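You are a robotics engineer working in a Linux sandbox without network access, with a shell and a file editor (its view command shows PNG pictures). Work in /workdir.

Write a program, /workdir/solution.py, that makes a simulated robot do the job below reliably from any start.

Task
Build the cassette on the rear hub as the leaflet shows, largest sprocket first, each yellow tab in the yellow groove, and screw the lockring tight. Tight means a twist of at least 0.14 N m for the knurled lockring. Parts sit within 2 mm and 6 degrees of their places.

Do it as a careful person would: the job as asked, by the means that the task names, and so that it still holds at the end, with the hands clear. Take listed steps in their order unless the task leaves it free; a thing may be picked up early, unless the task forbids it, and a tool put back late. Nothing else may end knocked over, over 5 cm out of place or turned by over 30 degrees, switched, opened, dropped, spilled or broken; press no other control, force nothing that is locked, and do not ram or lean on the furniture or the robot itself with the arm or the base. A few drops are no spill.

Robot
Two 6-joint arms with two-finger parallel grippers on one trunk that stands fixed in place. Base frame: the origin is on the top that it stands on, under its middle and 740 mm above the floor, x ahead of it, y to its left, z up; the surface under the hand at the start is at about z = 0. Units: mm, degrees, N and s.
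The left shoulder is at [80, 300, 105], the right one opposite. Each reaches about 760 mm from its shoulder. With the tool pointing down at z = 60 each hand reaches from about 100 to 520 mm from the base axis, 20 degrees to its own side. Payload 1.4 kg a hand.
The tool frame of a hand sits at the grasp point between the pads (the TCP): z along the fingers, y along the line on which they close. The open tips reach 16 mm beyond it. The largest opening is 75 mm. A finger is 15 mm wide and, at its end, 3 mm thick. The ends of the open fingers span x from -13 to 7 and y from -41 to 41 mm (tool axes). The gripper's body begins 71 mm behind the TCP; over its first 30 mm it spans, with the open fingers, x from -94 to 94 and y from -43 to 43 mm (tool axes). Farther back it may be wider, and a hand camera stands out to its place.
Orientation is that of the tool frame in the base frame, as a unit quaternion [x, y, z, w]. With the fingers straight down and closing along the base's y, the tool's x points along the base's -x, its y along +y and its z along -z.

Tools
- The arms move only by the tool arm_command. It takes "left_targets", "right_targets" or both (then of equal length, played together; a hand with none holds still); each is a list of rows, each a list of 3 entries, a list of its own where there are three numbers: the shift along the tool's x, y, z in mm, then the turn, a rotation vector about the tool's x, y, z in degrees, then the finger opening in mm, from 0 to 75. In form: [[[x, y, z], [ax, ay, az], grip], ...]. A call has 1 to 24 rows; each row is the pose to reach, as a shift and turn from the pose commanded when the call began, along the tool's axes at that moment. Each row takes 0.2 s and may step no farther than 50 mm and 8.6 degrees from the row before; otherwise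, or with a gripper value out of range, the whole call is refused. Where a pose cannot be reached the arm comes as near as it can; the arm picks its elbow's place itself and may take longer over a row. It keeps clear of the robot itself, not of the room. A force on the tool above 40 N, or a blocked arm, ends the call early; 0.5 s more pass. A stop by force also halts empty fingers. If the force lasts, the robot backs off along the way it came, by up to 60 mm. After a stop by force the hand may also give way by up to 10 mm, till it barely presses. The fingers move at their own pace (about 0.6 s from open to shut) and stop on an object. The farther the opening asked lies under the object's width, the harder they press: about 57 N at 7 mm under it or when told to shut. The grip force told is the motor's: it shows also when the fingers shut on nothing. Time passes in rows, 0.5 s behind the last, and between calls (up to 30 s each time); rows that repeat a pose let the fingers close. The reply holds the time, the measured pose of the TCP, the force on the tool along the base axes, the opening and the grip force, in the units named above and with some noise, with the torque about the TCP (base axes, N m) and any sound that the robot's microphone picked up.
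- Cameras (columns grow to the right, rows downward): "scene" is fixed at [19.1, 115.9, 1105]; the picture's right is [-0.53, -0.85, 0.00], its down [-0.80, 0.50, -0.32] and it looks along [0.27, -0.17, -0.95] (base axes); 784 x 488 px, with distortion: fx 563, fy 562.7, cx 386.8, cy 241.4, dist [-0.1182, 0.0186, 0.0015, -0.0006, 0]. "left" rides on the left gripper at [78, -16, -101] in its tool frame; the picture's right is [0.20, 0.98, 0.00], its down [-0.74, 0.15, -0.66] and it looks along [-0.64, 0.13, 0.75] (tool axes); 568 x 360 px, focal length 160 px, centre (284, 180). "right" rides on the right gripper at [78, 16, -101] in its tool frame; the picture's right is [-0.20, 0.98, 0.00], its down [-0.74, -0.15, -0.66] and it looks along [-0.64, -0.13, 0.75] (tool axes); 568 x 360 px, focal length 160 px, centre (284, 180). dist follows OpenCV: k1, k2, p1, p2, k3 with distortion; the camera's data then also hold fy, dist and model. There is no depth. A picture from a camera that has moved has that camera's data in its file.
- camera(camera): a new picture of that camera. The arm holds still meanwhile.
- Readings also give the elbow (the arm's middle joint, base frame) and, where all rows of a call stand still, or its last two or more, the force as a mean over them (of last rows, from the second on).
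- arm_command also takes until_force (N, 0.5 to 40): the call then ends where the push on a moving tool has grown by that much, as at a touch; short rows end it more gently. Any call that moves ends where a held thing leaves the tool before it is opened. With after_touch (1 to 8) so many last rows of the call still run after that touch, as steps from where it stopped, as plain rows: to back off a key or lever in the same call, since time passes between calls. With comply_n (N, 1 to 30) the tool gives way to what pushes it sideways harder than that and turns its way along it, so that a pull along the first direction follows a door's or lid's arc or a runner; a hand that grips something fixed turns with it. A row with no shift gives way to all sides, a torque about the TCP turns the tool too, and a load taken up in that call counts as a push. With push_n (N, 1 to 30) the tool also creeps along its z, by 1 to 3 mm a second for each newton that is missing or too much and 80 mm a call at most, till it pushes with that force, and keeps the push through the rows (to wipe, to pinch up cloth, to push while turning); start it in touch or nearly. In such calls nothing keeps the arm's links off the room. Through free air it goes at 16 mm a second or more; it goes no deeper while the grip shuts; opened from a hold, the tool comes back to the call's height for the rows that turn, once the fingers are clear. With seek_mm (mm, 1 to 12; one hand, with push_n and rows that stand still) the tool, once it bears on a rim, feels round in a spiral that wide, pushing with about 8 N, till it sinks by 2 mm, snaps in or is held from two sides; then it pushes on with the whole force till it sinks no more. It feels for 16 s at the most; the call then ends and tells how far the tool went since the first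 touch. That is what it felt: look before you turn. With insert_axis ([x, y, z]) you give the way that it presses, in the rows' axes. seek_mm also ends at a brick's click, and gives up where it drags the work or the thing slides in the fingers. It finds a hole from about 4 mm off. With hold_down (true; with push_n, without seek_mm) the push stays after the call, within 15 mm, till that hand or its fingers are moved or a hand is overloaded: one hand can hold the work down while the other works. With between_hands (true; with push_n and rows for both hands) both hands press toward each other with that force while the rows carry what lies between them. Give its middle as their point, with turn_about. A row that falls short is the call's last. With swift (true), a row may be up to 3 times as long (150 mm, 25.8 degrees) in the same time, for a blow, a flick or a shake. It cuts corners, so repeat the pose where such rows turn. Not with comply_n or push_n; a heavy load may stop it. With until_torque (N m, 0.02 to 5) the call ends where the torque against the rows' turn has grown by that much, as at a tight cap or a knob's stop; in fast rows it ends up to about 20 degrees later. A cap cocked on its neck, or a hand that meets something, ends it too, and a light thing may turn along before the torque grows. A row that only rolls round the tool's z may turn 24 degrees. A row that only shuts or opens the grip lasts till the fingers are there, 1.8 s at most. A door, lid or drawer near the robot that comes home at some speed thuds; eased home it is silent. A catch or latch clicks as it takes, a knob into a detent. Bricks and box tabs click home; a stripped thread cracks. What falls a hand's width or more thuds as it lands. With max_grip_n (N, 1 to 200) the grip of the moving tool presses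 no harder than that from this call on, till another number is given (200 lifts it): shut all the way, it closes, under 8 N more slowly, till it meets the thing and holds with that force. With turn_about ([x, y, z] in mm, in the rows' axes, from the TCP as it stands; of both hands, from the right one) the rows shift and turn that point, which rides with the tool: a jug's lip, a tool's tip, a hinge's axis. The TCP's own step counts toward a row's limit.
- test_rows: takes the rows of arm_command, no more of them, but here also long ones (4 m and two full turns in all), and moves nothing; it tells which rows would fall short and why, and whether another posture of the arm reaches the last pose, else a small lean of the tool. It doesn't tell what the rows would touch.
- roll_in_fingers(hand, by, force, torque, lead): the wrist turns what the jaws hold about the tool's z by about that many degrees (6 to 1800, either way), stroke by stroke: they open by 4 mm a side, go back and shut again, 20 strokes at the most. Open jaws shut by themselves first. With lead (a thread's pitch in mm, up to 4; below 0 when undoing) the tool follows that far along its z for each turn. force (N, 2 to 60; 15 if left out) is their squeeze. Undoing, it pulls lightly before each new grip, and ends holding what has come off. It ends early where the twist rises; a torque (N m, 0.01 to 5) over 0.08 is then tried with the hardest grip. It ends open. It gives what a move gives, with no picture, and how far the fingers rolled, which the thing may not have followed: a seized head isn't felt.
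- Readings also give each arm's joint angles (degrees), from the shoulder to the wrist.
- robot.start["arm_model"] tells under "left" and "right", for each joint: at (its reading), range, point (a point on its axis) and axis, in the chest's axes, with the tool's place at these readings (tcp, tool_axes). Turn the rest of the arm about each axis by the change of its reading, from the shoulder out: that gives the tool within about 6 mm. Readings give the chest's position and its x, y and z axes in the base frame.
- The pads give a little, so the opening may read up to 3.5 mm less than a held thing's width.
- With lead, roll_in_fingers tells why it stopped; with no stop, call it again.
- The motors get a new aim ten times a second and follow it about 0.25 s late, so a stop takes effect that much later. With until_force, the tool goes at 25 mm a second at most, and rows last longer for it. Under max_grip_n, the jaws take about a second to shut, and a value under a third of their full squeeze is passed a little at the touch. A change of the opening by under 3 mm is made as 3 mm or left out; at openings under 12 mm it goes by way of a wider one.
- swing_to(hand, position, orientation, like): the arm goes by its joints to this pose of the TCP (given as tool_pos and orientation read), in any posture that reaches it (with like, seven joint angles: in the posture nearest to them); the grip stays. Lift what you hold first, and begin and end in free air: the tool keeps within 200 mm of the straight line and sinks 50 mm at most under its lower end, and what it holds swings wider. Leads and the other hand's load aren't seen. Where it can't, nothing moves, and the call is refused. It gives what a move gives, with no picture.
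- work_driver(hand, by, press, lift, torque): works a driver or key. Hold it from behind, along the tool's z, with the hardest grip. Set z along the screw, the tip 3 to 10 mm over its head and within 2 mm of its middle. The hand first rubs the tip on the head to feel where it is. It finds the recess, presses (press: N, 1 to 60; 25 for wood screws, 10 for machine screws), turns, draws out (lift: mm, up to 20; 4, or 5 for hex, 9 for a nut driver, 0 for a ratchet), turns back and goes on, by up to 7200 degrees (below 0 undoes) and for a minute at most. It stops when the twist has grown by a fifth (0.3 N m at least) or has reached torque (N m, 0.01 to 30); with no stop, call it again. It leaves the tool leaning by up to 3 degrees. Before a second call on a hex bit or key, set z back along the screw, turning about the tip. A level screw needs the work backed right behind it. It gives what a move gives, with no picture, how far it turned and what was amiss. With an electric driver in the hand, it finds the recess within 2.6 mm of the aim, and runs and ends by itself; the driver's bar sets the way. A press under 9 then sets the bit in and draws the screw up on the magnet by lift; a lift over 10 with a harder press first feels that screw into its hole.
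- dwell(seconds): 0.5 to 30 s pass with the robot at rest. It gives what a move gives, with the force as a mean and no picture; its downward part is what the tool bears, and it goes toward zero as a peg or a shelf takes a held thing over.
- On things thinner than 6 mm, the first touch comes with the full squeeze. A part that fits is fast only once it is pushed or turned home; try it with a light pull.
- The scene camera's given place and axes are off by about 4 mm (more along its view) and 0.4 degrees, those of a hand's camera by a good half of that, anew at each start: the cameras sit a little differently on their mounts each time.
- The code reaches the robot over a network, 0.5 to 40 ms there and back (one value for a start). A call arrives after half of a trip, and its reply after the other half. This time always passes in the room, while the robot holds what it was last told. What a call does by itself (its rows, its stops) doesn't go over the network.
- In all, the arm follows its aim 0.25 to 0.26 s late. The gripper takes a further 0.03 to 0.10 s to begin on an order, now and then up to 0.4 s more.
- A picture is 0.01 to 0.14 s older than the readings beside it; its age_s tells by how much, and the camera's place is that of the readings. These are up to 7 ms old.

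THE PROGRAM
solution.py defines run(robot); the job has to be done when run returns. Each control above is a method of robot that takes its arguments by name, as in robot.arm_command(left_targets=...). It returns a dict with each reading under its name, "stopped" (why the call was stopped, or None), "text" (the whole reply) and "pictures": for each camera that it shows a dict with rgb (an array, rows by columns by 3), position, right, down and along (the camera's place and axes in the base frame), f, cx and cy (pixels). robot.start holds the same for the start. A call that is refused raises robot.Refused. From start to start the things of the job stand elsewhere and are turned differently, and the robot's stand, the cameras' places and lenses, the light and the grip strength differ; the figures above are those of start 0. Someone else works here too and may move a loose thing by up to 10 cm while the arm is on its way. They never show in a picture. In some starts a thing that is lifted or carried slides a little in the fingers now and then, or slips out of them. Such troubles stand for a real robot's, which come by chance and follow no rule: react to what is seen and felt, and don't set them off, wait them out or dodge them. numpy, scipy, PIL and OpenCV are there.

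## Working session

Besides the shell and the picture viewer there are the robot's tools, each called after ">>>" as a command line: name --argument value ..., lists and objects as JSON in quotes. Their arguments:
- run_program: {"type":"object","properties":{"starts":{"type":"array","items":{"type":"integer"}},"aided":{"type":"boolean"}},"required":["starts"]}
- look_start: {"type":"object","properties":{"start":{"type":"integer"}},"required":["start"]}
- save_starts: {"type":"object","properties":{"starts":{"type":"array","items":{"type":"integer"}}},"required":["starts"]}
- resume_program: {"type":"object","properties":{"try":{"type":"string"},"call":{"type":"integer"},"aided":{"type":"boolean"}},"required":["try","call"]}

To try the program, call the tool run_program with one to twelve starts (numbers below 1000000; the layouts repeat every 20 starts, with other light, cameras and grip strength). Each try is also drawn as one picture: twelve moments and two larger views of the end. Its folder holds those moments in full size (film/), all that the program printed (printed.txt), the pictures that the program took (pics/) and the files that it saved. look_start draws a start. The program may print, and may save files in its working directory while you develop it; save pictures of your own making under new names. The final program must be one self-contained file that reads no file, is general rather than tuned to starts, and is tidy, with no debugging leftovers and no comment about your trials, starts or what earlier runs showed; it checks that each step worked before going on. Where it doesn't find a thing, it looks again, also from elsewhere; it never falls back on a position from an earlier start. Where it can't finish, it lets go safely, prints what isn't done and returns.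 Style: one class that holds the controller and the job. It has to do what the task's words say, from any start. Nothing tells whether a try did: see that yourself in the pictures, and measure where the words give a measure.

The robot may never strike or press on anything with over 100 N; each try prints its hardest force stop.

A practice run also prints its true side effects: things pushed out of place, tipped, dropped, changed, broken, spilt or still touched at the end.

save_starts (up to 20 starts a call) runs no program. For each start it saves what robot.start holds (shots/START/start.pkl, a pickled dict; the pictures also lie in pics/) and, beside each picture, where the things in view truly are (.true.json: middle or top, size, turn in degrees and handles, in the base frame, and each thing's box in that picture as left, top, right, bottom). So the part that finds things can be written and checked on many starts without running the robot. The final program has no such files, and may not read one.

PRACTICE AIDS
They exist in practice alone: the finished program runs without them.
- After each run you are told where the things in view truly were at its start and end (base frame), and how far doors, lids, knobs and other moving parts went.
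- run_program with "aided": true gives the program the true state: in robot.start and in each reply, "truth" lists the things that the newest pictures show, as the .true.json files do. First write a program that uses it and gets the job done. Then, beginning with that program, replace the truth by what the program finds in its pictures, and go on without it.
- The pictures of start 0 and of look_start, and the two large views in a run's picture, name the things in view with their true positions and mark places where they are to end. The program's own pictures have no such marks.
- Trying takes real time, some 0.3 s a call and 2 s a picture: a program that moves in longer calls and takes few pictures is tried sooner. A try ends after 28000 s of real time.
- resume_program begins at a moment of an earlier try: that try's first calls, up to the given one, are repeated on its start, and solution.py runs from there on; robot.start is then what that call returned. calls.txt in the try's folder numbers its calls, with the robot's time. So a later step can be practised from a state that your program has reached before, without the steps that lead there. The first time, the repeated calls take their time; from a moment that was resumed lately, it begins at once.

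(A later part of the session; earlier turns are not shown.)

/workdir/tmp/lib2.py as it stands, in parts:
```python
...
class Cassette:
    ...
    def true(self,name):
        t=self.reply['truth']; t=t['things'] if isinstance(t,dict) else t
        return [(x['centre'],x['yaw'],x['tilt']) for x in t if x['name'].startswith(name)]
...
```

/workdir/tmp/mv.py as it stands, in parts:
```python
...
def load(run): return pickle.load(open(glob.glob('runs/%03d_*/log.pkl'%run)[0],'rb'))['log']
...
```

View /workdir/tmp/a.png

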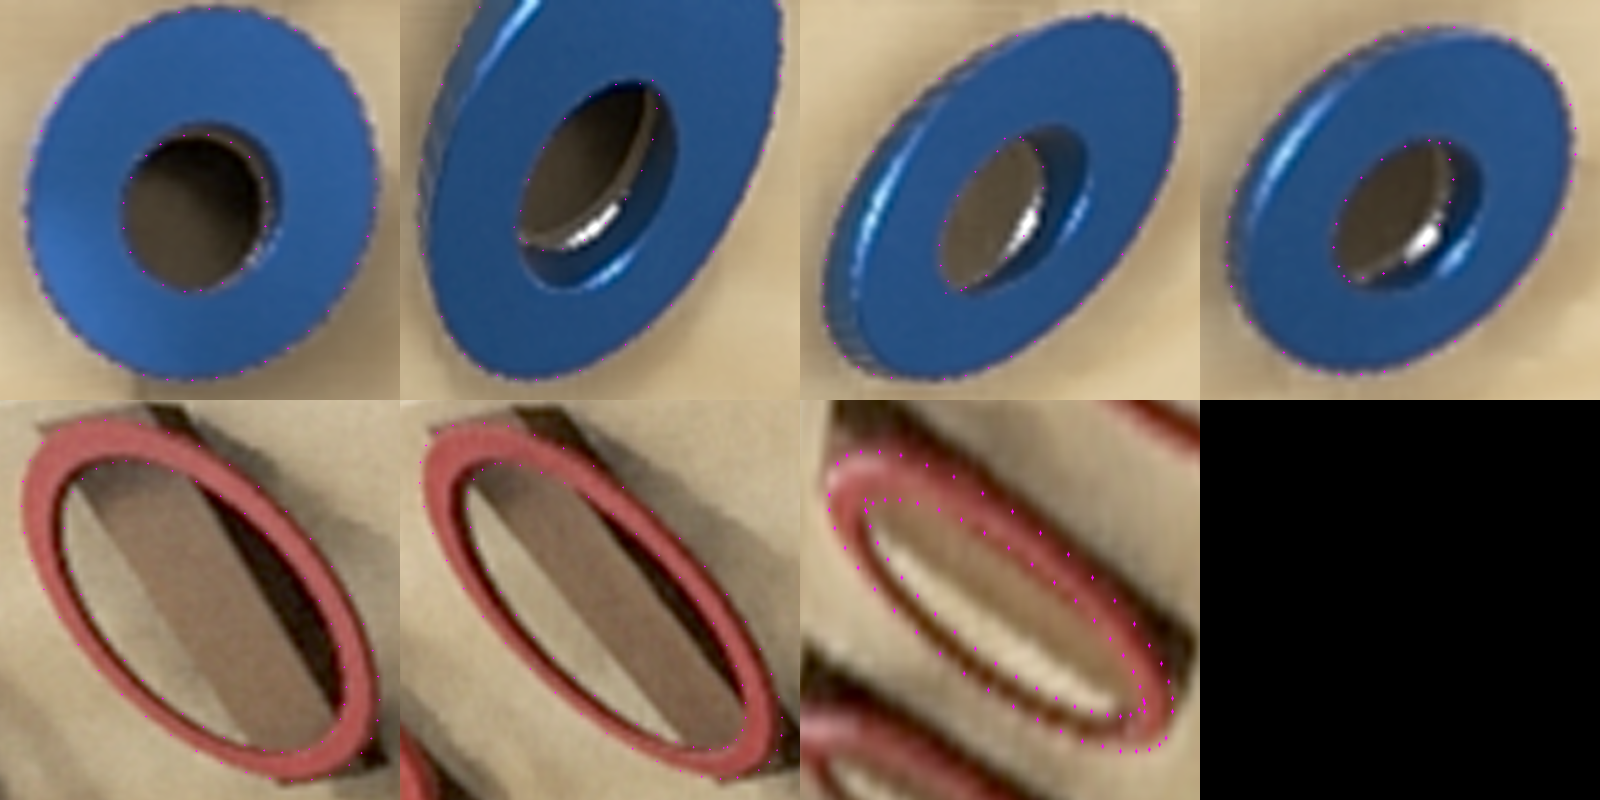

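```bash
cd /workdir; ls; cat mk.sh; cat src/vis.py
```

```text
mk.sh
pics
runs
shots
solution.py
src
start0
tmp
cd /workdir; cat src/vis.py src/dbg.py src/arm.py src/hook.py src/xlib.py > tmp/lib2.py; cat tmp/lib2.py src/$1.py > solution.py
from itertools import product
from types import SimpleNamespace as Bag

import cv2
import numpy as np
from numpy.linalg import inv, norm
from scipy.spatial.transform import Rotation

# Poses are 4 x 4 matrices, in mm and degrees.


def rmat(v):
    return cv2.Rodrigues(np.radians(np.array(v, float)))[0]


def rvec(M):
    return np.degrees(Rotation.from_matrix(M[:3, :3]).as_rotvec())


def pose(x=0, y=0, z=0, ax=0, ay=0, az=0):
    M = np.eye(4)
    M[:3, :3], M[:3, 3] = rmat([ax, ay, az]), (x, y, z)
    return M


def six(M):
    return np.r_[M[:3, 3], rvec(M)]


def apply(M, P):
    return np.asarray(P) @ M[:3, :3].T + M[:3, 3]


def yaw_of(M):
    return np.degrees(np.arctan2(M[1, 0] - M[0, 1], M[0, 0] + M[1, 1]))


def tilt_of(M):
    return np.degrees(np.arccos(np.clip(M[2, 2], -1, 1)))


def level(M, z=None):
    return pose(M[0, 3], M[1, 3], M[2, 3] if z is None else z, az=yaw_of(M))


def wrap(a, period=360):
    return (a + period / 2) % period - period / 2


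# Edge models. A row holds a point, its outward normal, its tangent, the height of the wall
# under it, and weights on log RGB that give more inside the edge than outside.

METAL, YELLOW, RED, BLUE = (-1, 0, 1, .5), (.5, .5, -1, 0), (1, -1, 0, 0), (-1, 0, 1, 0)
DARK = (-.33, -.33, -.33, 0)


def arc(r, angles, colour, x=0, z=0, out=1, wall=0):
    a = np.radians(angles)
    N = np.c_[np.cos(a), np.sin(a), 0 * a]
    return np.c_[N * r + [x, 0, z], out * N, np.cross([0, 0, 1], N), np.tile([wall, *colour], (len(a), 1))]


def circle(r, n, colour, **more):
    return arc(r, np.arange(n) * 360 / n, colour, **more)


def line(a, b, n, normal, colour, wall=0):
    a, b = np.array(a, float), np.array(b, float)
    P = a + (b - a) * ((np.arange(n) + .5) / n)[:, None]
    return np.c_[P, np.tile([*normal, *(b - a) / norm(b - a), wall, *colour], (n, 1))]


def moved(M, model):
    R = M[:3, :3].T
    return np.c_[apply(M, model[:, :3]), model[:, 3:6] @ R, model[:, 6:9] @ R, model[:, 9:]]


def sprocket_edges(teeth, thick):
    pitch = 6.35 / np.sin(np.pi / teeth)
    gap = arc(4, [115, 148, 180, 212, 245], METAL, x=pitch, out=-1, wall=thick)
    rows = [moved(pose(az=90 + k * 360 / teeth), gap) for k in range(teeth)]
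    rows += [moved(pose(az=90 + 180 / teeth), circle(pitch + 2.3, teeth, METAL, wall=1.8)),
             circle(17, 36, METAL, out=-1, wall=thick)[2:-1]]
    if teeth >= 20:
        hole = circle(5.2, 10, METAL, x=pitch - 13.3, out=-1, wall=thick)
        rows += [moved(pose(az=a), hole) for a in range(30, 360, 60)]
    end = min(26, pitch - 5)
    rows += [moved(pose(az=9 * s), line((17, 0, 0), (end, 0, 0), 5, (0, s, 0), YELLOW)) for s in (-1, 1)]
    return np.vstack(rows)


def hub_edges(eye):
    """The hub's edges that can be seen from eye; the origin is the top of the splines, x points to the groove."""
    side = line((59.75, -56, -121.3), (59.75, 56, -121.3), 24, (1, 0, 0), BLUE, wall=8.7)
    rows = [moved(pose(az=a), side) for a in (90, 180, 270)] + [side[[0, 1, 2, -3, -2, -1]]]
    flanks = np.degrees(np.arctan2(eye[1], eye[0])) + np.r_[45:131:12, -45:-131:-12]
    rows = np.vstack(rows + [arc(29.5, flanks, DARK, z=z, wall=2.2) for z in (-41.4, -94.1)])
    for r, z in [(17, z) for z in range(-120, 8, 4)] + [(29.5, -42), (29.5, -95)]:
        t = ((z - rows[:, 2]) / (eye[2] - rows[:, 2]))[:, None]
        rows = rows[(rows[:, 2] > z - 3) | (norm(rows[:, :2] * (1 - t) + t * eye[:2], axis=1) > r + 2)]
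    groove = [line((15.8, 3.9 * s, -35), (15.8, 3.9 * s, -1), 12, (0, s, 0), YELLOW) for s in (-1, 1)]
    ends = [line((r, -2.8, z), (r, 2.8, z), 8, (0, 0, s), YELLOW) for r, z, s in ((15, .3, 1), (15.8, -36.6, -1))]
    return np.vstack([rows, *groove, *ends])


def finger_corners(width, side):
    corners = [(6.2, 0, 15), (-5.6, 0, 14.3), (-36.4, 0, -28.4), (7.4, 2.2, 14.5), (8.9, 6.3, -14.5), (9.8, 21.6, -53.9)]
    return (np.array(corners) + [0, width / 2, 0]) * [1, side, 1]


def finger_edges(width):
    rows = []
    for s in (-1, 1):
        near, far, back, outer, knee, root = finger_corners(width, s)
        rows += [line(near, far, 4, (0, -s, 0), DARK), line(far, back, 16, (0, -s, 0), DARK), line(near, outer, 2, (1, 0, 1), DARK),
                 line(outer, knee, 10, (0, s, 0), DARK), line(knee, root, 14, (0, s, 0), DARK)]
    return np.vstack(rows)


# Pictures.


def make_view(picture):
    rgb, f = picture['rgb'], np.array([picture['f'], picture.get('fy', picture['f'])], float)
    c = np.array([picture['cx'], picture['cy']]) - .5
    free = np.ones(rgb.shape[:2], np.float32)
    if picture.get('dist') is not None:
        K = np.array([[f[0], 0, c[0]], [0, f[1], c[1]], [0, 0, 1]])
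        c = c + 60
        wide = K + [[0, 0, 60], [0, 0, 60], [0, 0, 0]]
        maps = cv2.initUndistortRectifyMap(K, np.array(picture['dist'], float), None, wide,
                                           (rgb.shape[1] + 120, rgb.shape[0] + 120), cv2.CV_32FC1)
        rgb, free = cv2.remap(rgb, *maps, cv2.INTER_CUBIC), cv2.remap(free, *maps, cv2.INTER_LINEAR)
    axes = np.array([picture['right'], picture['down'], picture['along']], float).T
    image = rgb.astype(np.float32)
    return Bag(image=image, log=np.log(cv2.GaussianBlur(image, (0, 0), .6) + 12), free=free, f=f, c=c,
               pose=pose(*picture['position'], *rvec(axes)))


def project(view, P):
    return P[..., :2] / np.maximum(P[..., 2:], 1) * view.f + view.c


def sample(image, uv, how=cv2.INTER_LINEAR):
    uv = uv.clip(-9999, 9999).astype(np.float32)
    return cv2.remap(image, uv[..., 0], uv[..., 1], how)


def hide(view, points, margin=2):
    """Leave out of all fits the part of the picture that these points (camera frame) span."""
    hull = cv2.convexHull(project(view, points).clip(-3000, 3000).round().astype(np.int32))
    cv2.fillConvexPoly(view.free, hull, 0)
    cv2.polylines(view.free, [hull], True, 0, max(1, 2 * margin))


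def outline(view, M, model):
    """The model's visible edge points, their pixels and their normals in the picture."""
    P = model[:, :3].copy()
    P[:, 2] -= model[:, 9] * (((inv(M)[:3, 3] - P) * model[:, 3:6]).sum(1) > 0)
    uv = project(view, apply(M, P))
    t = project(view, apply(M, P + .1 * model[:, 6:9])) - uv
    n = np.c_[t[:, 1], -t[:, 0]] / (norm(t, axis=1)[:, None] + 1e-12)
    n *= np.sign(((project(view, apply(M, P + .1 * model[:, 3:6])) - uv) * n).sum(1))[:, None]
    return P, uv, n


def contrast_of(step, model):
    """How much a step in log RGB across each edge looks like that edge."""
    return np.maximum((step * model[..., 10:13]).sum(-1), model[..., 13] * abs(step.mean(-1)) - (model[..., 13] == 0) - .03)


def score(view, Ms, model, reach=1.3):
    """For each pose: the share of the unhidden edges that show their contrast."""
    P, _, n = outline(view, Ms[0], model)
    uv = project(view, P @ Ms[:, :3, :3].transpose(0, 2, 1) + Ms[:, None, :3, 3])
    inner, outer = uv - reach * n, uv + reach * n
    contrast = contrast_of(sample(view.log, inner) - sample(view.log, outer), model)
    free = sample(view.free, inner) * sample(view.free, outer) > .99
    return ((4 * contrast).clip(-1, 1) * free).sum(1) / np.maximum(free.sum(1), .35 * len(model))


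def refine(view, M, model, guess, spread, reaches=(3, 2, 1.5, 1.2, 1.2)):
    """Pull the pose M (camera frame) onto the picture's edges, within spread of the guess."""
    prior, swell = np.diag(1 / np.r_[spread, .3] ** 2), 0
    for r in reaches:
        P, uv, n = outline(view, M, model)
        s = np.arange(-r - 1, r + 1.01, .25)
        along = uv[:, None] + (s + swell)[None, :, None] * n[:, None]
        tone, colour = sample(view.log, along), sample(view.image, along, cv2.INTER_CUBIC)
        contrast = contrast_of(tone[:, :-8] - tone[:, 8:], model[:, None])
        slope, s = norm(colour[:, 2:-6] - colour[:, 6:-2], axis=2), s[4:-4]
        merit = contrast.clip(0, .3) * (np.sqrt(slope) if r < 2.5 else 1) * np.exp(-.5 * (s / (1.5 * r)) ** 2)
        k = merit.argmax(1)
        away = abs(s - s[k][:, None])
        peak = np.maximum(merit - .6 * merit.max(1)[:, None], 0) * (away < 1.3) + 1e-9 * (away == 0)
        found = uv + (peak @ s / peak.sum(1) + swell)[:, None] * n
        trust = (contrast[np.arange(len(k)), k] / .2).clip(0, 1) ** 2 * (k > 0) * (k < len(s) - 1)
        trust *= sample(view.free, along).min(1) > .99
        for _ in range(3):
            C = apply(M, P)
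            depth, nf = np.maximum(C[:, 2:], 1), n * view.f
            miss = ((project(view, C) - found) * n).sum(1) + swell
            grad = np.c_[nf, -(nf * C[:, :2] / depth).sum(1)] / depth @ M[:3, :3]
            J = np.c_[grad, np.radians(np.cross(P, grad)), np.ones(len(P))]
            w = 2 * trust / (1 + (3 * miss / r) ** 2)
            H = J.T @ (J * w[:, None]) + prior
            x = -np.linalg.solve(H, J.T @ (w * miss) + prior @ np.r_[six(inv(guess) @ M), swell])
            M, swell = M @ pose(*x[:6]), swell + x[6]
    return Bag(M=M, cov=inv(H)[:6, :6], score=score(view, M[None], model)[0], swell=swell, miss=miss, w=w,
               rms=np.sqrt(w @ miss ** 2 / max(w.sum(), 1e-6)))


def search(view, guess, model, spread, tries=2500, keep=4):
    """The best fit of the model near the guess (camera frame); spread is per axis of the model."""
    x = np.random.default_rng(0).normal(size=(tries, 6)) * spread
    x[0] = 0
    steps = np.tile(np.eye(4), (tries, 1, 1))
    steps[:, :3, :3], steps[:, :3, 3] = Rotation.from_rotvec(x[:, 3:], degrees=True).as_matrix(), x[:, :3]
    Ms = guess @ steps
    best = np.argsort(-score(view, Ms, model, 2))[:keep]
    return max((refine(view, Ms[k], model, guess, 2 * np.array(spread)) for k in best), key=lambda fit: fit.score)
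```

```bash
cd /workdir; cat src/arm.py; cat src/dbg.py src/hook.py
```

```text
# The arms.

JOINTS = [0, 1, 3, 4, 5, 6]
FRICTION = (.3, .75, .55, .42, .38, .42)
SCATTER = .16
FINGERS_DOWN = pose(ay=180)
TIP = pose(6.8, 0, 15)


def forward(arm, q, part=np.eye(4)):
    """The tool's pose at the joint angles q, and its change per degree of each joint."""
    M, axes, points = np.eye(4), [], []
    for axis, point, angle in zip(arm.axes, arm.points, q - arm.rest):
        axes.append(M[:3, :3] @ axis)
        points.append(apply(M, point))
        turn = pose(0, 0, 0, *axis * angle)
        turn[:3, 3] = point - turn[:3, :3] @ point
        M = M @ turn
    M = M @ arm.tool @ part
    return M, np.vstack([np.radians(np.cross(axes, M[:3, 3] - np.array(points))).T, np.array(axes).T])


def gap(goal, M):
    """From M to the goal: shift and turn along the base's axes."""
    return np.r_[goal[:3, 3] - M[:3, 3], rvec(goal @ inv(M))]


def solve(arm, goal, q, margin=1):
    """Joint angles for a pose of the tool, and by how much they miss it."""
    weight = np.array([1, 1, 1, 3.5, 3.5, 3.5])
    for _ in range(25):
        M, J = forward(arm, q)
        miss, J = gap(goal, M) * weight, J * weight[:, None]
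        step = np.linalg.solve(J.T @ J + .003 * np.eye(6), J.T @ miss).clip(-20, 20)
        before, q = q, np.clip(q + step, arm.limits[:, 0] + margin, arm.limits[:, 1] - margin)
        if abs(q - before).max() < .01:
            break
    return q, norm(miss)


def between(A, B, t):
    M = A @ pose(0, 0, 0, *rvec(inv(A) @ B) * t)
    M[:3, 3] = A[:3, 3] + (B[:3, 3] - A[:3, 3]) * t
    return M


class Cassette:
    def __init__(self, robot):
        self.robot = robot
        self.arms = {side: self.make_arm(side, robot.start) for side in ('left', 'right')}

    # Moving.

    def make_arm(self, side, start):
        model, chest = start['arm_model'][side], pose(*start['chest position'])
        axes = np.array(model['axis'])[JOINTS]
        arm = Bag(side=side, axes=axes / norm(axes, axis=1)[:, None], points=apply(chest, model['point'])[JOINTS],
                  rest=np.array(model['at'])[JOINTS], limits=np.array(model['range'])[JOINTS],
                  tool=chest @ pose(*model['tcp'], *rvec(np.array(model['tool_axes']).T)),
                  offset=np.zeros(6), doubt=np.diag([1, 1.5, 1.5, 2, 2, 2.]) ** 2, grip=75,
                  lag=np.c_[np.zeros(6), FRICTION], lag_doubt=np.tile(np.diag([.3, .15]) ** 2, (6, 1, 1)))
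        self.read(arm, start)
        arm.aim = arm.q.copy()
        view = make_view(start['pictures'][side])
        arm.mount = inv(forward(arm, arm.q)[0]) @ view.pose
        fit = search(view, inv(arm.mount), finger_edges(arm.width), (2.5, 2.5, 2.5, .15, .15, .15))
        arm.mount = inv(fit.M)
        return arm

    def read(self, arm, reply):
        side = arm.side
        told = pose(*reply[side + '_tool_pos'], *Rotation.from_quat(reply[side + '_orientation']).as_rotvec(degrees=True))
        arm.q = solve(arm, told, np.array(reply[side + '_joint angles'])[JOINTS], -5)[0]
        arm.width, arm.squeeze = reply[side + '_width'], reply[side + '_finger_force']
        arm.force, arm.torque = np.array(reply[side + '_ft_force']), np.array(reply[side + '_wrist_torque'])

    def tool(self, arm):
        """Where the tool is believed to be."""
        return forward(arm, arm.q + arm.offset)[0]

    def play(self, arm, path, free=True, **options):
        """One call with a row for each set of joint angles. A moving joint is led by what its friction holds it back;
        a still one is aimed at the middle of its friction, where it stays put."""
        start, origin, rows = arm.q, inv(forward(arm, arm.aim)[0]), []
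        mark, way = start, np.zeros(6)
        for q in path:
            moving = abs(q - mark) > .02
            way, mark = np.where(moving, np.sign(q - mark), way), np.where(moving, q, mark)
            aim = q + arm.lag[:, 0] + arm.lag[:, 1] * way
            row = six(origin @ forward(arm, aim)[0]).tolist()
            rows.append([row[:3], row[3:], arm.grip])
        reply = self.reply = self.robot.arm_command(**{arm.side + '_targets': rows}, **options)
        self.read(arm, reply)
        arm.aim = arm.q.copy() if reply['stopped'] else aim
        travel = abs(arm.q - start)
        arm.doubt += np.diag((.01 + .04 * travel) ** 2)
        arm.lag_doubt += np.diag([.025 + .008 * travel.max(), .01 + .004 * travel.max()]) ** 2
        for j in np.flatnonzero(way * (free and not reply['stopped'])):
            h = np.array([1, way[j]])
            gain = arm.lag_doubt[j] @ h / (h @ arm.lag_doubt[j] @ h + SCATTER ** 2)
            arm.lag[j] += gain * (q[j] - arm.q[j])
            arm.lag_doubt[j] -= np.outer(gain, h @ arm.lag_doubt[j])
        self.trace.append((arm.side, start, q, aim - q, arm.q, free))
        return reply

    def trace_path(self, arm, goals):
        path = [arm.q]
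        for goal in goals:
            path.append(solve(arm, goal, path[-1] + arm.offset)[0] - arm.offset)
        return path[1:]

    def best_step(self, arm, goal, part, within):
        """The step that brings a part (pose in the tool) nearest to the goal, by those joints that are worth their scatter."""
        M, J = forward(arm, arm.q + arm.offset, part)
        miss, J = gap(goal, M) / within, J / np.array(within)[:, None]
        best, step = .8 * miss @ miss, np.zeros(6)
        for use in product((0, 1), repeat=6):
            K = J * use
            x = np.linalg.solve(K.T @ K + .05 * np.eye(6), K.T @ miss)
            cost = norm(miss - K @ x) ** 2 + norm(.45 * SCATTER * K) ** 2
            if cost < best:
                best, step = cost, x
        return step, norm(miss)

    def settle(self, arm, goal, part=np.eye(4), within=(.7, .7, .7, 1, 1, 1), tries=12):
        for k in range(tries + 1):
            step, miss = self.best_step(arm, goal, part, within)
            if miss < 1 or k == tries or not step.any():
                self.tries = k
                return miss
            self.play(arm, [arm.q + step])

    def go(self, arm, goal, step=30, **options):
        """Move the tool along a straight line."""
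        start = self.tool(arm)
        way = gap(goal, start)
        n = int(np.ceil(max(.5, norm(way[:3]) / step, norm(way[3:]) / 6)))
        times = list(np.arange(1, n + 1) / n)
        if norm(way[:3]) / n > 6:
            times[-1:] = 1 - .35 / n, 1 - .1 / n, 1
        for k in range(0, len(times), 24):
            reply = self.play(arm, self.trace_path(arm, [between(start, goal, t) for t in times[k:k + 24]]), **options)
            if reply['stopped']:
                break
        return reply

    def jaws(self, arm, opening, force=None):
        arm.grip = opening
        limit = {'max_grip_n': force} if force else {}
        self.reply = self.robot.arm_command(**{arm.side + '_targets': [[[0, 0, 0], [0, 0, 0], opening]] * 6}, **limit)
        self.read(arm, self.reply)

    # Seeing.

    def look(self, arm, tag=''):
        reply = self.robot.camera(camera=arm.side)
        view = make_view(reply['pictures'][arm.side])
        view.pose = self.tool(arm) @ arm.mount
        for s in (-1, 1):
            hide(view, apply(inv(arm.mount), finger_corners(arm.width, s)))
        hide(view, apply(inv(arm.mount), [(x, y, z) for x in (-35, 25) for y in (-65, 65) for z in (-55, -110)]))
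        self.record(arm, reply, view, tag)
        return view

    def learn(self, arm, view, fit, place, loose):
        """Correct the joints' offsets by a fit of a thing that lies level at about this place."""
        seen = view.pose @ fit.M
        M, J = forward(arm, arm.q + arm.offset)
        J[:3] += np.radians(np.cross(J[3:].T, seen[:3, 3] - M[:3, 3])).T
        R = np.kron(np.eye(2), seen[:3, :3])
        noise = R @ fit.cov @ R.T + np.diag(np.square([loose[0], loose[0], .2, .1, .1, loose[1]]))
        gain = arm.doubt @ J.T @ inv(J @ arm.doubt @ J.T + noise)
        arm.offset = arm.offset + gain @ gap(place, seen)
        arm.doubt = (np.eye(6) - gain @ J) @ arm.doubt
        view.pose = self.tool(arm) @ arm.mount
        return view.pose @ fit.M
import pickle, json
np.set_printoptions(suppress=True,linewidth=200,precision=2)
def draw(v,M,mod,sc=4,pad=40,gamma=1,im=None):
    im=cv2.resize((255*(v.image/255)**gamma).astype(np.uint8),None,fx=sc,fy=sc,interpolation=cv2.INTER_CUBIC)
    u0=outline(v,M,mod)[1]; fr=sample(v.free,u0[None])[0]>.99; uv=(u0+.5)*sc-.5
    for u,f in zip(uv.clip(-9999,9999),fr): cv2.circle(im,tuple(int(round(k)) for k in u),1,(255,0,255) if f else (0,120,255),-1)
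    a=np.maximum(uv.min(0).astype(int)-pad,0); b=np.maximum(uv.max(0).astype(int)+pad,a+10)
    return im[a[1]:b[1],a[0]:b[0]]
def mont(ims,cols,out='tmp/a.png'):
    H=max(i.shape[0] for i in ims);W=max(i.shape[1] for i in ims)
    ims=[cv2.copyMakeBorder(i,0,H-i.shape[0],0,W-i.shape[1],0) for i in ims]
    while len(ims)%cols: ims.append(ims[0]*0)
    cv2.imwrite(out,np.vstack([np.hstack(ims[i:i+cols]) for i in range(0,len(ims),cols)])[:,:,::-1])
def picfile(p):
    d=json.load(open(p[:-4]+'.json')); d['rgb']=cv2.imread(p)[:,:,::-1].copy(); return d
SP={28:(425,185,-82),26:(428,-448,-104),24:(435,40,-85),22:(438,-310,-73),20:(285,200,-99),18:(295,-465,-78),16:(310,85,-96),14:(320,-358,-106),12:(320,-8,-80)}
def world(N): x,y,a=SP[N]; return pose(x,y,17.8 if N>12 else 20.3,az=a-90)
    trace=[]; log=[]
    def record(self,arm,reply,view,tag):
        t=reply.get('truth'); self.truth=t
        self.log.append(dict(tag=tag,side=arm.side,rgb=view.image.astype(np.uint8),free=view.free>.5,pose=view.pose,q=arm.q,offset=arm.offset,mount=arm.mount,width=arm.width,truth=t))
    def dump(self):
        pickle.dump(dict(log=self.log,trace=self.trace,arms={k:vars(a) for k,a in self.arms.items()}),open('log.pkl','wb'))
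    def true(self,name):
        t=self.reply['truth']; t=t['things'] if isinstance(t,dict) else t
        return [(x['centre'],x['yaw'],x['tilt']) for x in t if x['name'].startswith(name)]
def hand(x,y,z,yaw=0,lean=0): return pose(x,y,z,az=yaw)@pose(ay=-lean)@FINGERS_DOWN@inv(TIP)
def logview(e):
    im=e['rgb'].astype(np.float32)
    return Bag(image=im,log=np.log(cv2.GaussianBlur(im,(0,0),.6)+12),free=e['free'].astype(np.float32),f=np.array([159.7,159.7]),c=np.array([283.5,179.5]),pose=e['pose'])
```

```bash
cd /workdir; cat src/xlib.py; echo ------; cat src/x9.py; echo ------; cat src/x11.py; echo -----; cat tmp/s.py
```

```text
MOD={N:sprocket_edges(N,4.3 if N==12 else 1.8) for N in SP}
HUB=pose(350,-130,140.8,az=180)
def rim(N): return 6.35/np.sin(np.pi/N)+2.3
def see(c,a,N,W,wide=True,loose=(.3,.3),tag=''):
    v=c.look(a,tag or 'see%d'%N); f=search(v,inv(v.pose)@W,MOD[N],(8,8,5,1.5,1.5,2) if wide else (2,2,2,.5,.5,1),tries=6000)
    W2=c.learn(a,v,f,W,loose); print('see',N,round(f.score,2),round(f.rms,2),gap(W2,W)); return W2
def grip_pose(yaw,lean,r,side,depth,t=1.8):
    h=depth+t/2; L=np.radians(max(lean,1)); mid=.5*(min(h/np.tan(L),12*np.cos(L)+max(0,h-12*np.sin(L))*.6)-h*np.tan(L))
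    return pose(az=yaw-180)@hand(-mid,side*r,-t-depth,0,lean)
def inhand(c,a,v,N,G,wide=True):
    f=search(v,inv(a.mount)@inv(G),MOD[N],(2,2,1.5,2,2,2) if wide else (.5,.5,.5,.7,.7,.7)); G2=inv(a.mount@f.M); print('inhand',round(f.score,2),round(f.rms,2),six(G@inv(G2))); return G2,f
def seehub(c,a,v,held=None,wide=True):
    if held: hide(v,apply(held[1],circle(rim(held[0])+1,24,DARK)[:,:3]))
    M=inv(v.pose)@HUB; f=search(v,M,hub_edges(inv(M)[:3,3]),(6,6,5,1,1,1.5) if wide else (1.5,1.5,1.5,.4,.4,.4),tries=5000)
    print('hub',round(f.score,2),round(f.rms,2),gap(v.pose@f.M,HUB),np.sqrt(np.diag(f.cov))); c.learn(a,v,f,HUB,(.1,.1)); return f
def pick(c,a,N,yaw,lean,side,depth=3,force=20):
    W=world(N); r=(rim(N)+15)/2; G=grip_pose(yaw,lean,r,side,depth)
    a.grip=rim(N)-15+13 if side else 75
    c.go(a,pose(z=45)@W@G); W=see(c,a,N,W)
    c.go(a,pose(z=12)@W@G); W=see(c,a,N,W,False)
    c.go(a,W@G,step=4); c.settle(a,W,inv(G),(1,1,.5,1,1,1)); print(c.tries,'at',six(inv(W)@c.tool(a)@inv(G)))
    c.jaws(a,0,force); c.jaws(a,0); print('width',a.width,a.squeeze,rim(N)-16)
    G,f=inhand(c,a,c.look(a,'gripped'),N,inv(W)@c.tool(a))
    c.go(a,pose(z=30)@c.tool(a),step=6); G,f=inhand(c,a,c.look(a,'lifted'),N,G); print('tip in part',apply(pose(az=180-yaw)@G@TIP,[0,0,0]))
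    return G
COR=dict(zip(SP,[[0.1,.15,.01],[.29,-.16,.03],[.03,-.05,.1],[.33,.15,.07],[0,0,0],[-.25,-.24,.03],[.02,.21,-.11],[.03,.09,-.08],[-.28,-.38,-.09]]))
def boardmodel(skip):
    b=np.vstack([moved(inv(HUB)@world(n)@pose(COR[n][0],COR[n][1],az=COR[n][2]),MOD[n]) for n in SP if n not in skip]); b[:,13]=0; return b
def measure(c,a,N,G,tag,wide=False,held=True,skip=()):
    v=c.look(a,tag); f=None
    if held:
        f=search(v,inv(a.mount)@inv(G),MOD[N],(.7,.7,.7,2,2,1),tries=800); G=inv(a.mount@f.M)
        hide(v,apply(f.M,circle(rim(N)+1,24,DARK)[:,:3]))
    else: hide(v,apply(inv(v.pose)@HUB,circle(rim(N)+6,24,DARK)[:,:3]))
    M=inv(v.pose)@HUB
    h=search(v,M,hub_edges(inv(M)[:3,3]),(6,6,5,1,1,1.5) if wide else (1,1,1,.3,.3,.3),tries=3000 if wide else 500)
    h=refine(v,h.M,boardmodel([N,*skip]),h.M,np.array([3,3,3,1,1,1])); c.learn(a,v,h,HUB,(.1,.1))
    return G,six(inv(HUB)@c.tool(a)@inv(G)),f and f.score
def path(keys,step=1.2,astep=2):
    out=[]
    for A,B in zip(keys,keys[1:]):
        w=gap(B,A); n=int(np.ceil(max(.5,norm(w[:3])/step,norm(w[3:])/astep))); out+=[between(A,B,(k+1)/n) for k in range(n)]
    return out
def follow(c,a,parts,G,**kw):
    P=path(parts,**kw)
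    for k in range(0,len(P),24): c.play(a,c.trace_path(a,[p@G for p in P[k:k+24]]),free=False)
def tipped(u,theta,off,z,t=1.8): return pose(az=u)@pose(off,0,z,ay=theta)@pose(az=-u)@pose(z=t)
NAME={28:'twenty eight',26:'twenty six',24:'twenty four',22:'twenty two',20:'twenty tooth',18:'eighteen',16:'sixteen',14:'fourteen',12:'twelve'}
class Counted:
    def __init__(s,r,n=0): s.r=r; s.n=n; s.start=r.start; s.Refused=r.Refused
    def __getattr__(s,k):
        f=getattr(s.r,k)
        def g(**kw):
            s.n+=1
            if s.n>3000: raise RuntimeError('too many calls')
            return f(**kw)
        return g
def save(c,tag,**v):
    pickle.dump(({k:x for k,x in vars(c).items() if k not in('robot','reply')},v,c.robot.n),open('ck_%s.pkl'%tag,'wb')); print('checkpoint',tag,c.robot.n)
def load(robot,run,tag):
    import glob
    d,v,n=pickle.load(open(glob.glob('/workdir/runs/%03d_*/ck_%s.pkl'%(run,tag))[0],'rb'))
    c=Cassette.__new__(Cassette); vars(c).update(d); c.robot=Counted(robot,n); c.reply=robot.start; return c,Bag(**v)
------
def run(robot):
    c=Cassette(robot)
    try: test(c)
    finally: c.dump()
def test(c):
    a=c.arms['right']; N=14
    G=pick(c,a,N,10,12,0,4,200)
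    c.go(a,pose(350,-290,170,az=180)@G)
    c.go(a,pose(z=25)@HUB@G); G,rel,s=measure(c,a,N,G,'above',True)
    def show(tag):
        nonlocal G
        G2,rel,s=measure(c,a,N,G,tag); print(tag,rel.round(1),'slip',six(G@inv(G2))[3:].round(0),'F',a.force.round(0),round(s,2)); G=G2; return rel,s
    P=HUB; u=0
    S=P@tipped(u,12,2.5,6); c.go(a,S@G,step=4); show('S'); c.settle(a,S,inv(G),(.7,.4,1.2,1.2,1.2,1.2))
    follow(c,a,[S,P@tipped(u,12,2.5,-2)],G); show('down')
    follow(c,a,[HUB@inv(HUB)@c.tool(a)@inv(G),P@tipped(u,12,-4,-4)],G); show('pull')
    follow(c,a,[P@tipped(u,12,-4,-4),P@tipped(u,6,-4,-6)],G); show('half')
    follow(c,a,[P@tipped(u,6,-4,-6),P@tipped(u,0,-4,-7)],G); show('level')
    follow(c,a,[P@tipped(u,0,-4,-7),P@tipped(u,0,0,-12)],G); rel,s=show('in')
    if rel[2]<-2:
        z=rel[2]-1.8
        for dx,dy,az in ((4,0,0),(-4,0,0),(0,4,0),(0,-4,0),(0,0,7),(0,0,-7)):
            c.go(a,HUB@pose(dx,dy,z+1.8,az=az)@G,step=1.5,free=False); show('push %d %d %d'%(dx,dy,az))
------
def run(robot):
    c=Cassette(Counted(robot))
    try: test(c)
    finally: c.dump()
def test(c):
    a=c.arms['right']; N=26; side=-1; yaw=10; th=7
    G=pick(c,a,N,yaw,14,side,3.2,200)
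    here=c.tool(a)@inv(G); c.go(a,pose(*here[:2,3],110,az=180)@G); c.go(a,pose(340,-290,165,az=180)@G)
    c.go(a,pose(z=22)@HUB@G); G,rel,s=measure(c,a,N,G,'above',True)
    def show(tag):
        nonlocal G
        G2,rel,s=measure(c,a,N,G,tag); print(tag,rel.round(1),'tip',apply(inv(HUB)@c.tool(a),finger_corners(a.width,-side)[0]).round(1),'F',a.force.round(0),round(s,2)); G=G2; return rel,s
    P=HUB@pose(.5,.3,-.35); u=yaw+90*side
    S=P@tipped(u,th,2,5); c.go(a,S@G,step=4); show('S'); save(c,'S',G=G)
    c.settle(a,S,inv(G),(.4,.7,1.2,1.2,1.2,1.2))
    follow(c,a,[S,P@tipped(u,th,2,0),P@tipped(u,th,-6,0)],G); show('pull')
    c.jaws(a,a.width+9); c.look(a,'released'); print(N,th,c.true(NAME[N]),a.width)
    c.go(a,pose(z=22)@c.tool(a),step=4); c.look(a,'up'); t=c.true(NAME[N]); print(t)
-----
import sys; sys.path.insert(0,'tmp')
from lib2 import *
import glob
# usage: s.py run idx,idx,.. [scale] [box] [cols]
L=pickle.load(open(glob.glob('runs/%03d_*/log.pkl'%int(sys.argv[1]))[0],'rb'))['log']
ids=range(len(L)) if sys.argv[2]=='all' else range(*map(int,sys.argv[2].split(':'))) if ':' in sys.argv[2] else [int(i) for i in sys.argv[2].split(',')]
sc=float(sys.argv[3]) if len(sys.argv)>3 else 2; b=[int(x) for x in (sys.argv[4] if len(sys.argv)>4 else '170,50,400,240').split(',')]
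ims=[]
for i in ids:
    im=cv2.resize(L[i]['rgb'][b[1]:b[3],b[0]:b[2]],None,fx=sc,fy=sc,interpolation=cv2.INTER_CUBIC); im=(255*(im/255)**.75).astype(np.uint8); cv2.putText(im,'%d %s'%(i,L[i]['tag']),(3,14),0,.5,(255,0,255),1); ims.append(im)
mont(ims,int(sys.argv[5]) if len(sys.argv)>5 else 4)
```

View /workdir/start0/pics/000_scene.png

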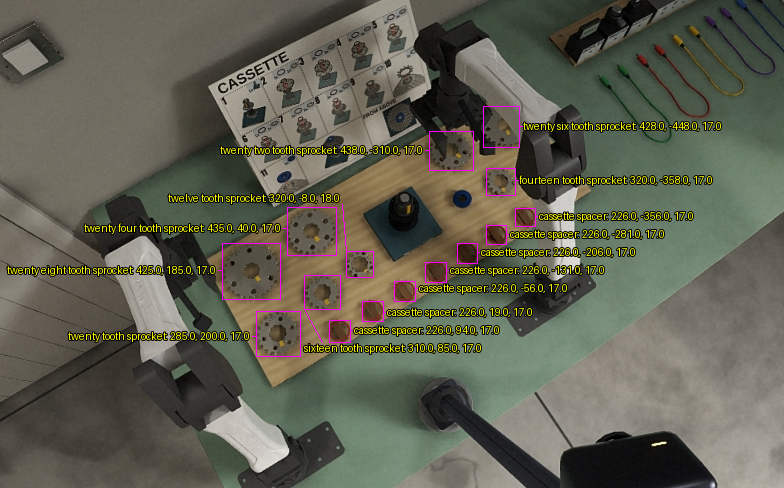

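View /workdir/start0/pics/000_right.png

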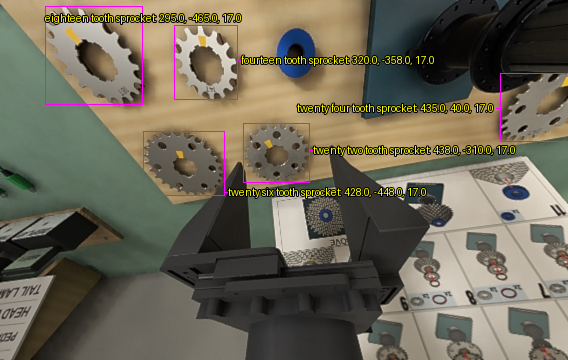

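```bash
cd /workdir; ls shots/0 shots/0/pics; python -c "
import json,glob
for p in sorted(glob.glob('shots/0/**/*scene*.true.json',recursive=True)):
    d=json.load(open(p)); print(json.dumps(d)[:3500])
"; ls runs; ls runs/021_start0; cat runs/021_start0/printed.txt | head -40
```

```text
shots/0:
pics
start.pkl

shots/0/pics:
000_left.json
000_left.png
000_left.true.json
000_right.json
000_right.png
000_right.true.json
000_scene.json
000_scene.png
000_scene.true.json
{"time_s": 0.0, "things": [{"name": "twenty eight tooth sprocket", "centre": [425.0, 185.0, 17.0], "size": [116.0, 118.0, 2.0], "yaw": -82.0, "tilt": 0, "foot_top_z": [16.0, 18.0], "box": [222, 243, 280, 299]}, {"name": "cassette spacer", "centre": [226.0, 94.0, 17.0], "size": [40.0, 41.0, 3.0], "yaw": -90.0, "tilt": 0, "foot_top_z": [16.0, 19.0], "box": [329, 320, 350, 342]}, {"name": "twenty six tooth sprocket", "centre": [428.0, -448.0, 17.0], "size": [108.0, 110.0, 2.0], "yaw": -104.0, "tilt": 0, "foot_top_z": [16.0, 18.0], "box": [483, 106, 519, 147]}, {"name": "cassette spacer", "centre": [226.0, 19.0, 17.0], "size": [40.0, 41.0, 3.0], "yaw": -90.0, "tilt": 0, "foot_top_z": [16.0, 19.0], "box": [362, 301, 383, 321]}, {"name": "twenty four tooth sprocket", "centre": [435.0, 40.0, 17.0], "size": [100.0, 102.0, 2.0], "yaw": -85.0, "tilt": 0, "foot_top_z": [16.0, 18.0], "box": [287, 207, 336, 255]}, {"name": "cassette spacer", "centre": [226.0, -56.0, 17.0], "size": [40.0, 41.0, 3.0], "yaw": -90.0, "tilt": 0, "foot_top_z": [16.0, 19.0], "box": [394, 281, 415, 301]}, {"name": "twenty two tooth sprocket", "centre": [438.0, -310.0, 17.0], "size": [92.0, 94.0, 2.0], "yaw": -73.0, "tilt": 0, "foot_top_z": [16.0, 18.0], "box": [429, 131, 473, 170]}, {"name": "cassette spacer", "centre": [226.0, -131.0, 17.0],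 "size": [40.0, 41.0, 3.0], "yaw": -90.0, "tilt": 0, "foot_top_z": [16.0, 19.0], "box": [425, 262, 446, 282]}, {"name": "twenty tooth sprocket", "centre": [285.0, 200.0, 17.0], "size": [84.0, 86.0, 2.0], "yaw": -99.0, "tilt": 0, "foot_top_z": [16.0, 18.0], "box": [256, 311, 300, 356]}, {"name": "cassette spacer", "centre": [226.0, -206.0, 17.0], "size": [40.0, 41.0, 3.0], "yaw": -90.0, "tilt": 0, "foot_top_z": [16.0, 19.0], "box": [457, 243, 477, 263]}, {"name": "eighteen tooth sprocket", "centre": [295.0, -465.0, 17.0], "size": [76.0, 78.0, 2.0], "yaw": -78.0, "tilt": 0, "foot_top_z": [16.0, 18.0]}, {"name": "cassette spacer", "centre": [226.0, -281.0, 17.0], "size": [40.0, 41.0, 3.0], "yaw": -90.0, "tilt": 0, "foot_top_z": [16.0, 19.0], "box": [486, 225, 506, 244]}, {"name": "sixteen tooth sprocket", "centre": [310.0, 85.0, 17.0], "size": [68.0, 70.0, 2.0], "yaw": -96.0, "tilt": 0, "foot_top_z": [16.0, 18.0], "box": [304, 275, 340, 309]}, {"name": "cassette spacer", "centre": [226.0, -356.0, 17.0], "size": [40.0, 41.0, 3.0], "yaw": -90.0, "tilt": 0, "foot_top_z": [16.0, 19.0], "box": [515, 208, 535, 226]}, {"name": "fourteen tooth sprocket", "centre": [320.0, -358.0, 17.0], "size": [61.0, 61.0, 2.0], "yaw": -106.0, "tilt": 0, "foot_top_z": [16.0, 18.0], "box": [486, 168, 515, 195]}, {"name": "twelve tooth sprocket", "centre": [320.0, -8.0, 18.0], "size": [53.0, 53.0, 4.0], "yaw": -80.0, "tilt": 0, "foot_top_z": [16.0, 20.0], "box": [346, 251, 373, 277]}]}
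002_start0
003_start3
004_start0
005_start0
006_start0
007_start0
008_start0
009_start0
010_start0
011_start0
012_start0
013_start0
014_start0
015_start0
016_start0
017_start0
018_start0
019_start0
020_start0
021_start0
calls.txt
ck_S.pkl
film
film.png
log.pkl
pics
printed.txt
solution.py
see 26 0.84 0.18 [-0.11  0.07  0.07 -0.2  -0.38 -0.14]
see 26 0.82 0.21 [-0.1  -0.11  0.07 -0.05  0.05 -0.1 ]
7 at [-0.28 -0.8  -0.04  0.01  0.07  0.03]
width 39.1 57.2 38.98105929704809
inhand 0.81 0.22 [ 0.56 -0.11  0.06 -0.21 -0.03  0.5 ]
inhand 0.61 0.23 [ 0.08  0.02 -0.07 -0.02 -0.43  0.02]
tip in part [ -5.36 -34.3   -4.42]
S [ 0.7 -2.3  6.2  6.5  1.2 -0.2] tip [ 2.8 13.5  3.8] F [ 0. -1. -1.] 0.73
checkpoint S 23
pull [0.3 0.4 3.5 6.  1.7 0.4] tip [ 2.3 16.2  1.1] F [2. 2. 0.] 0.73
26 7 [([350.0, -130.0, 106.0], -90.0, 0)] 48.3
[([350.0, -130.0, 106.0], -90.0, 0)]
```

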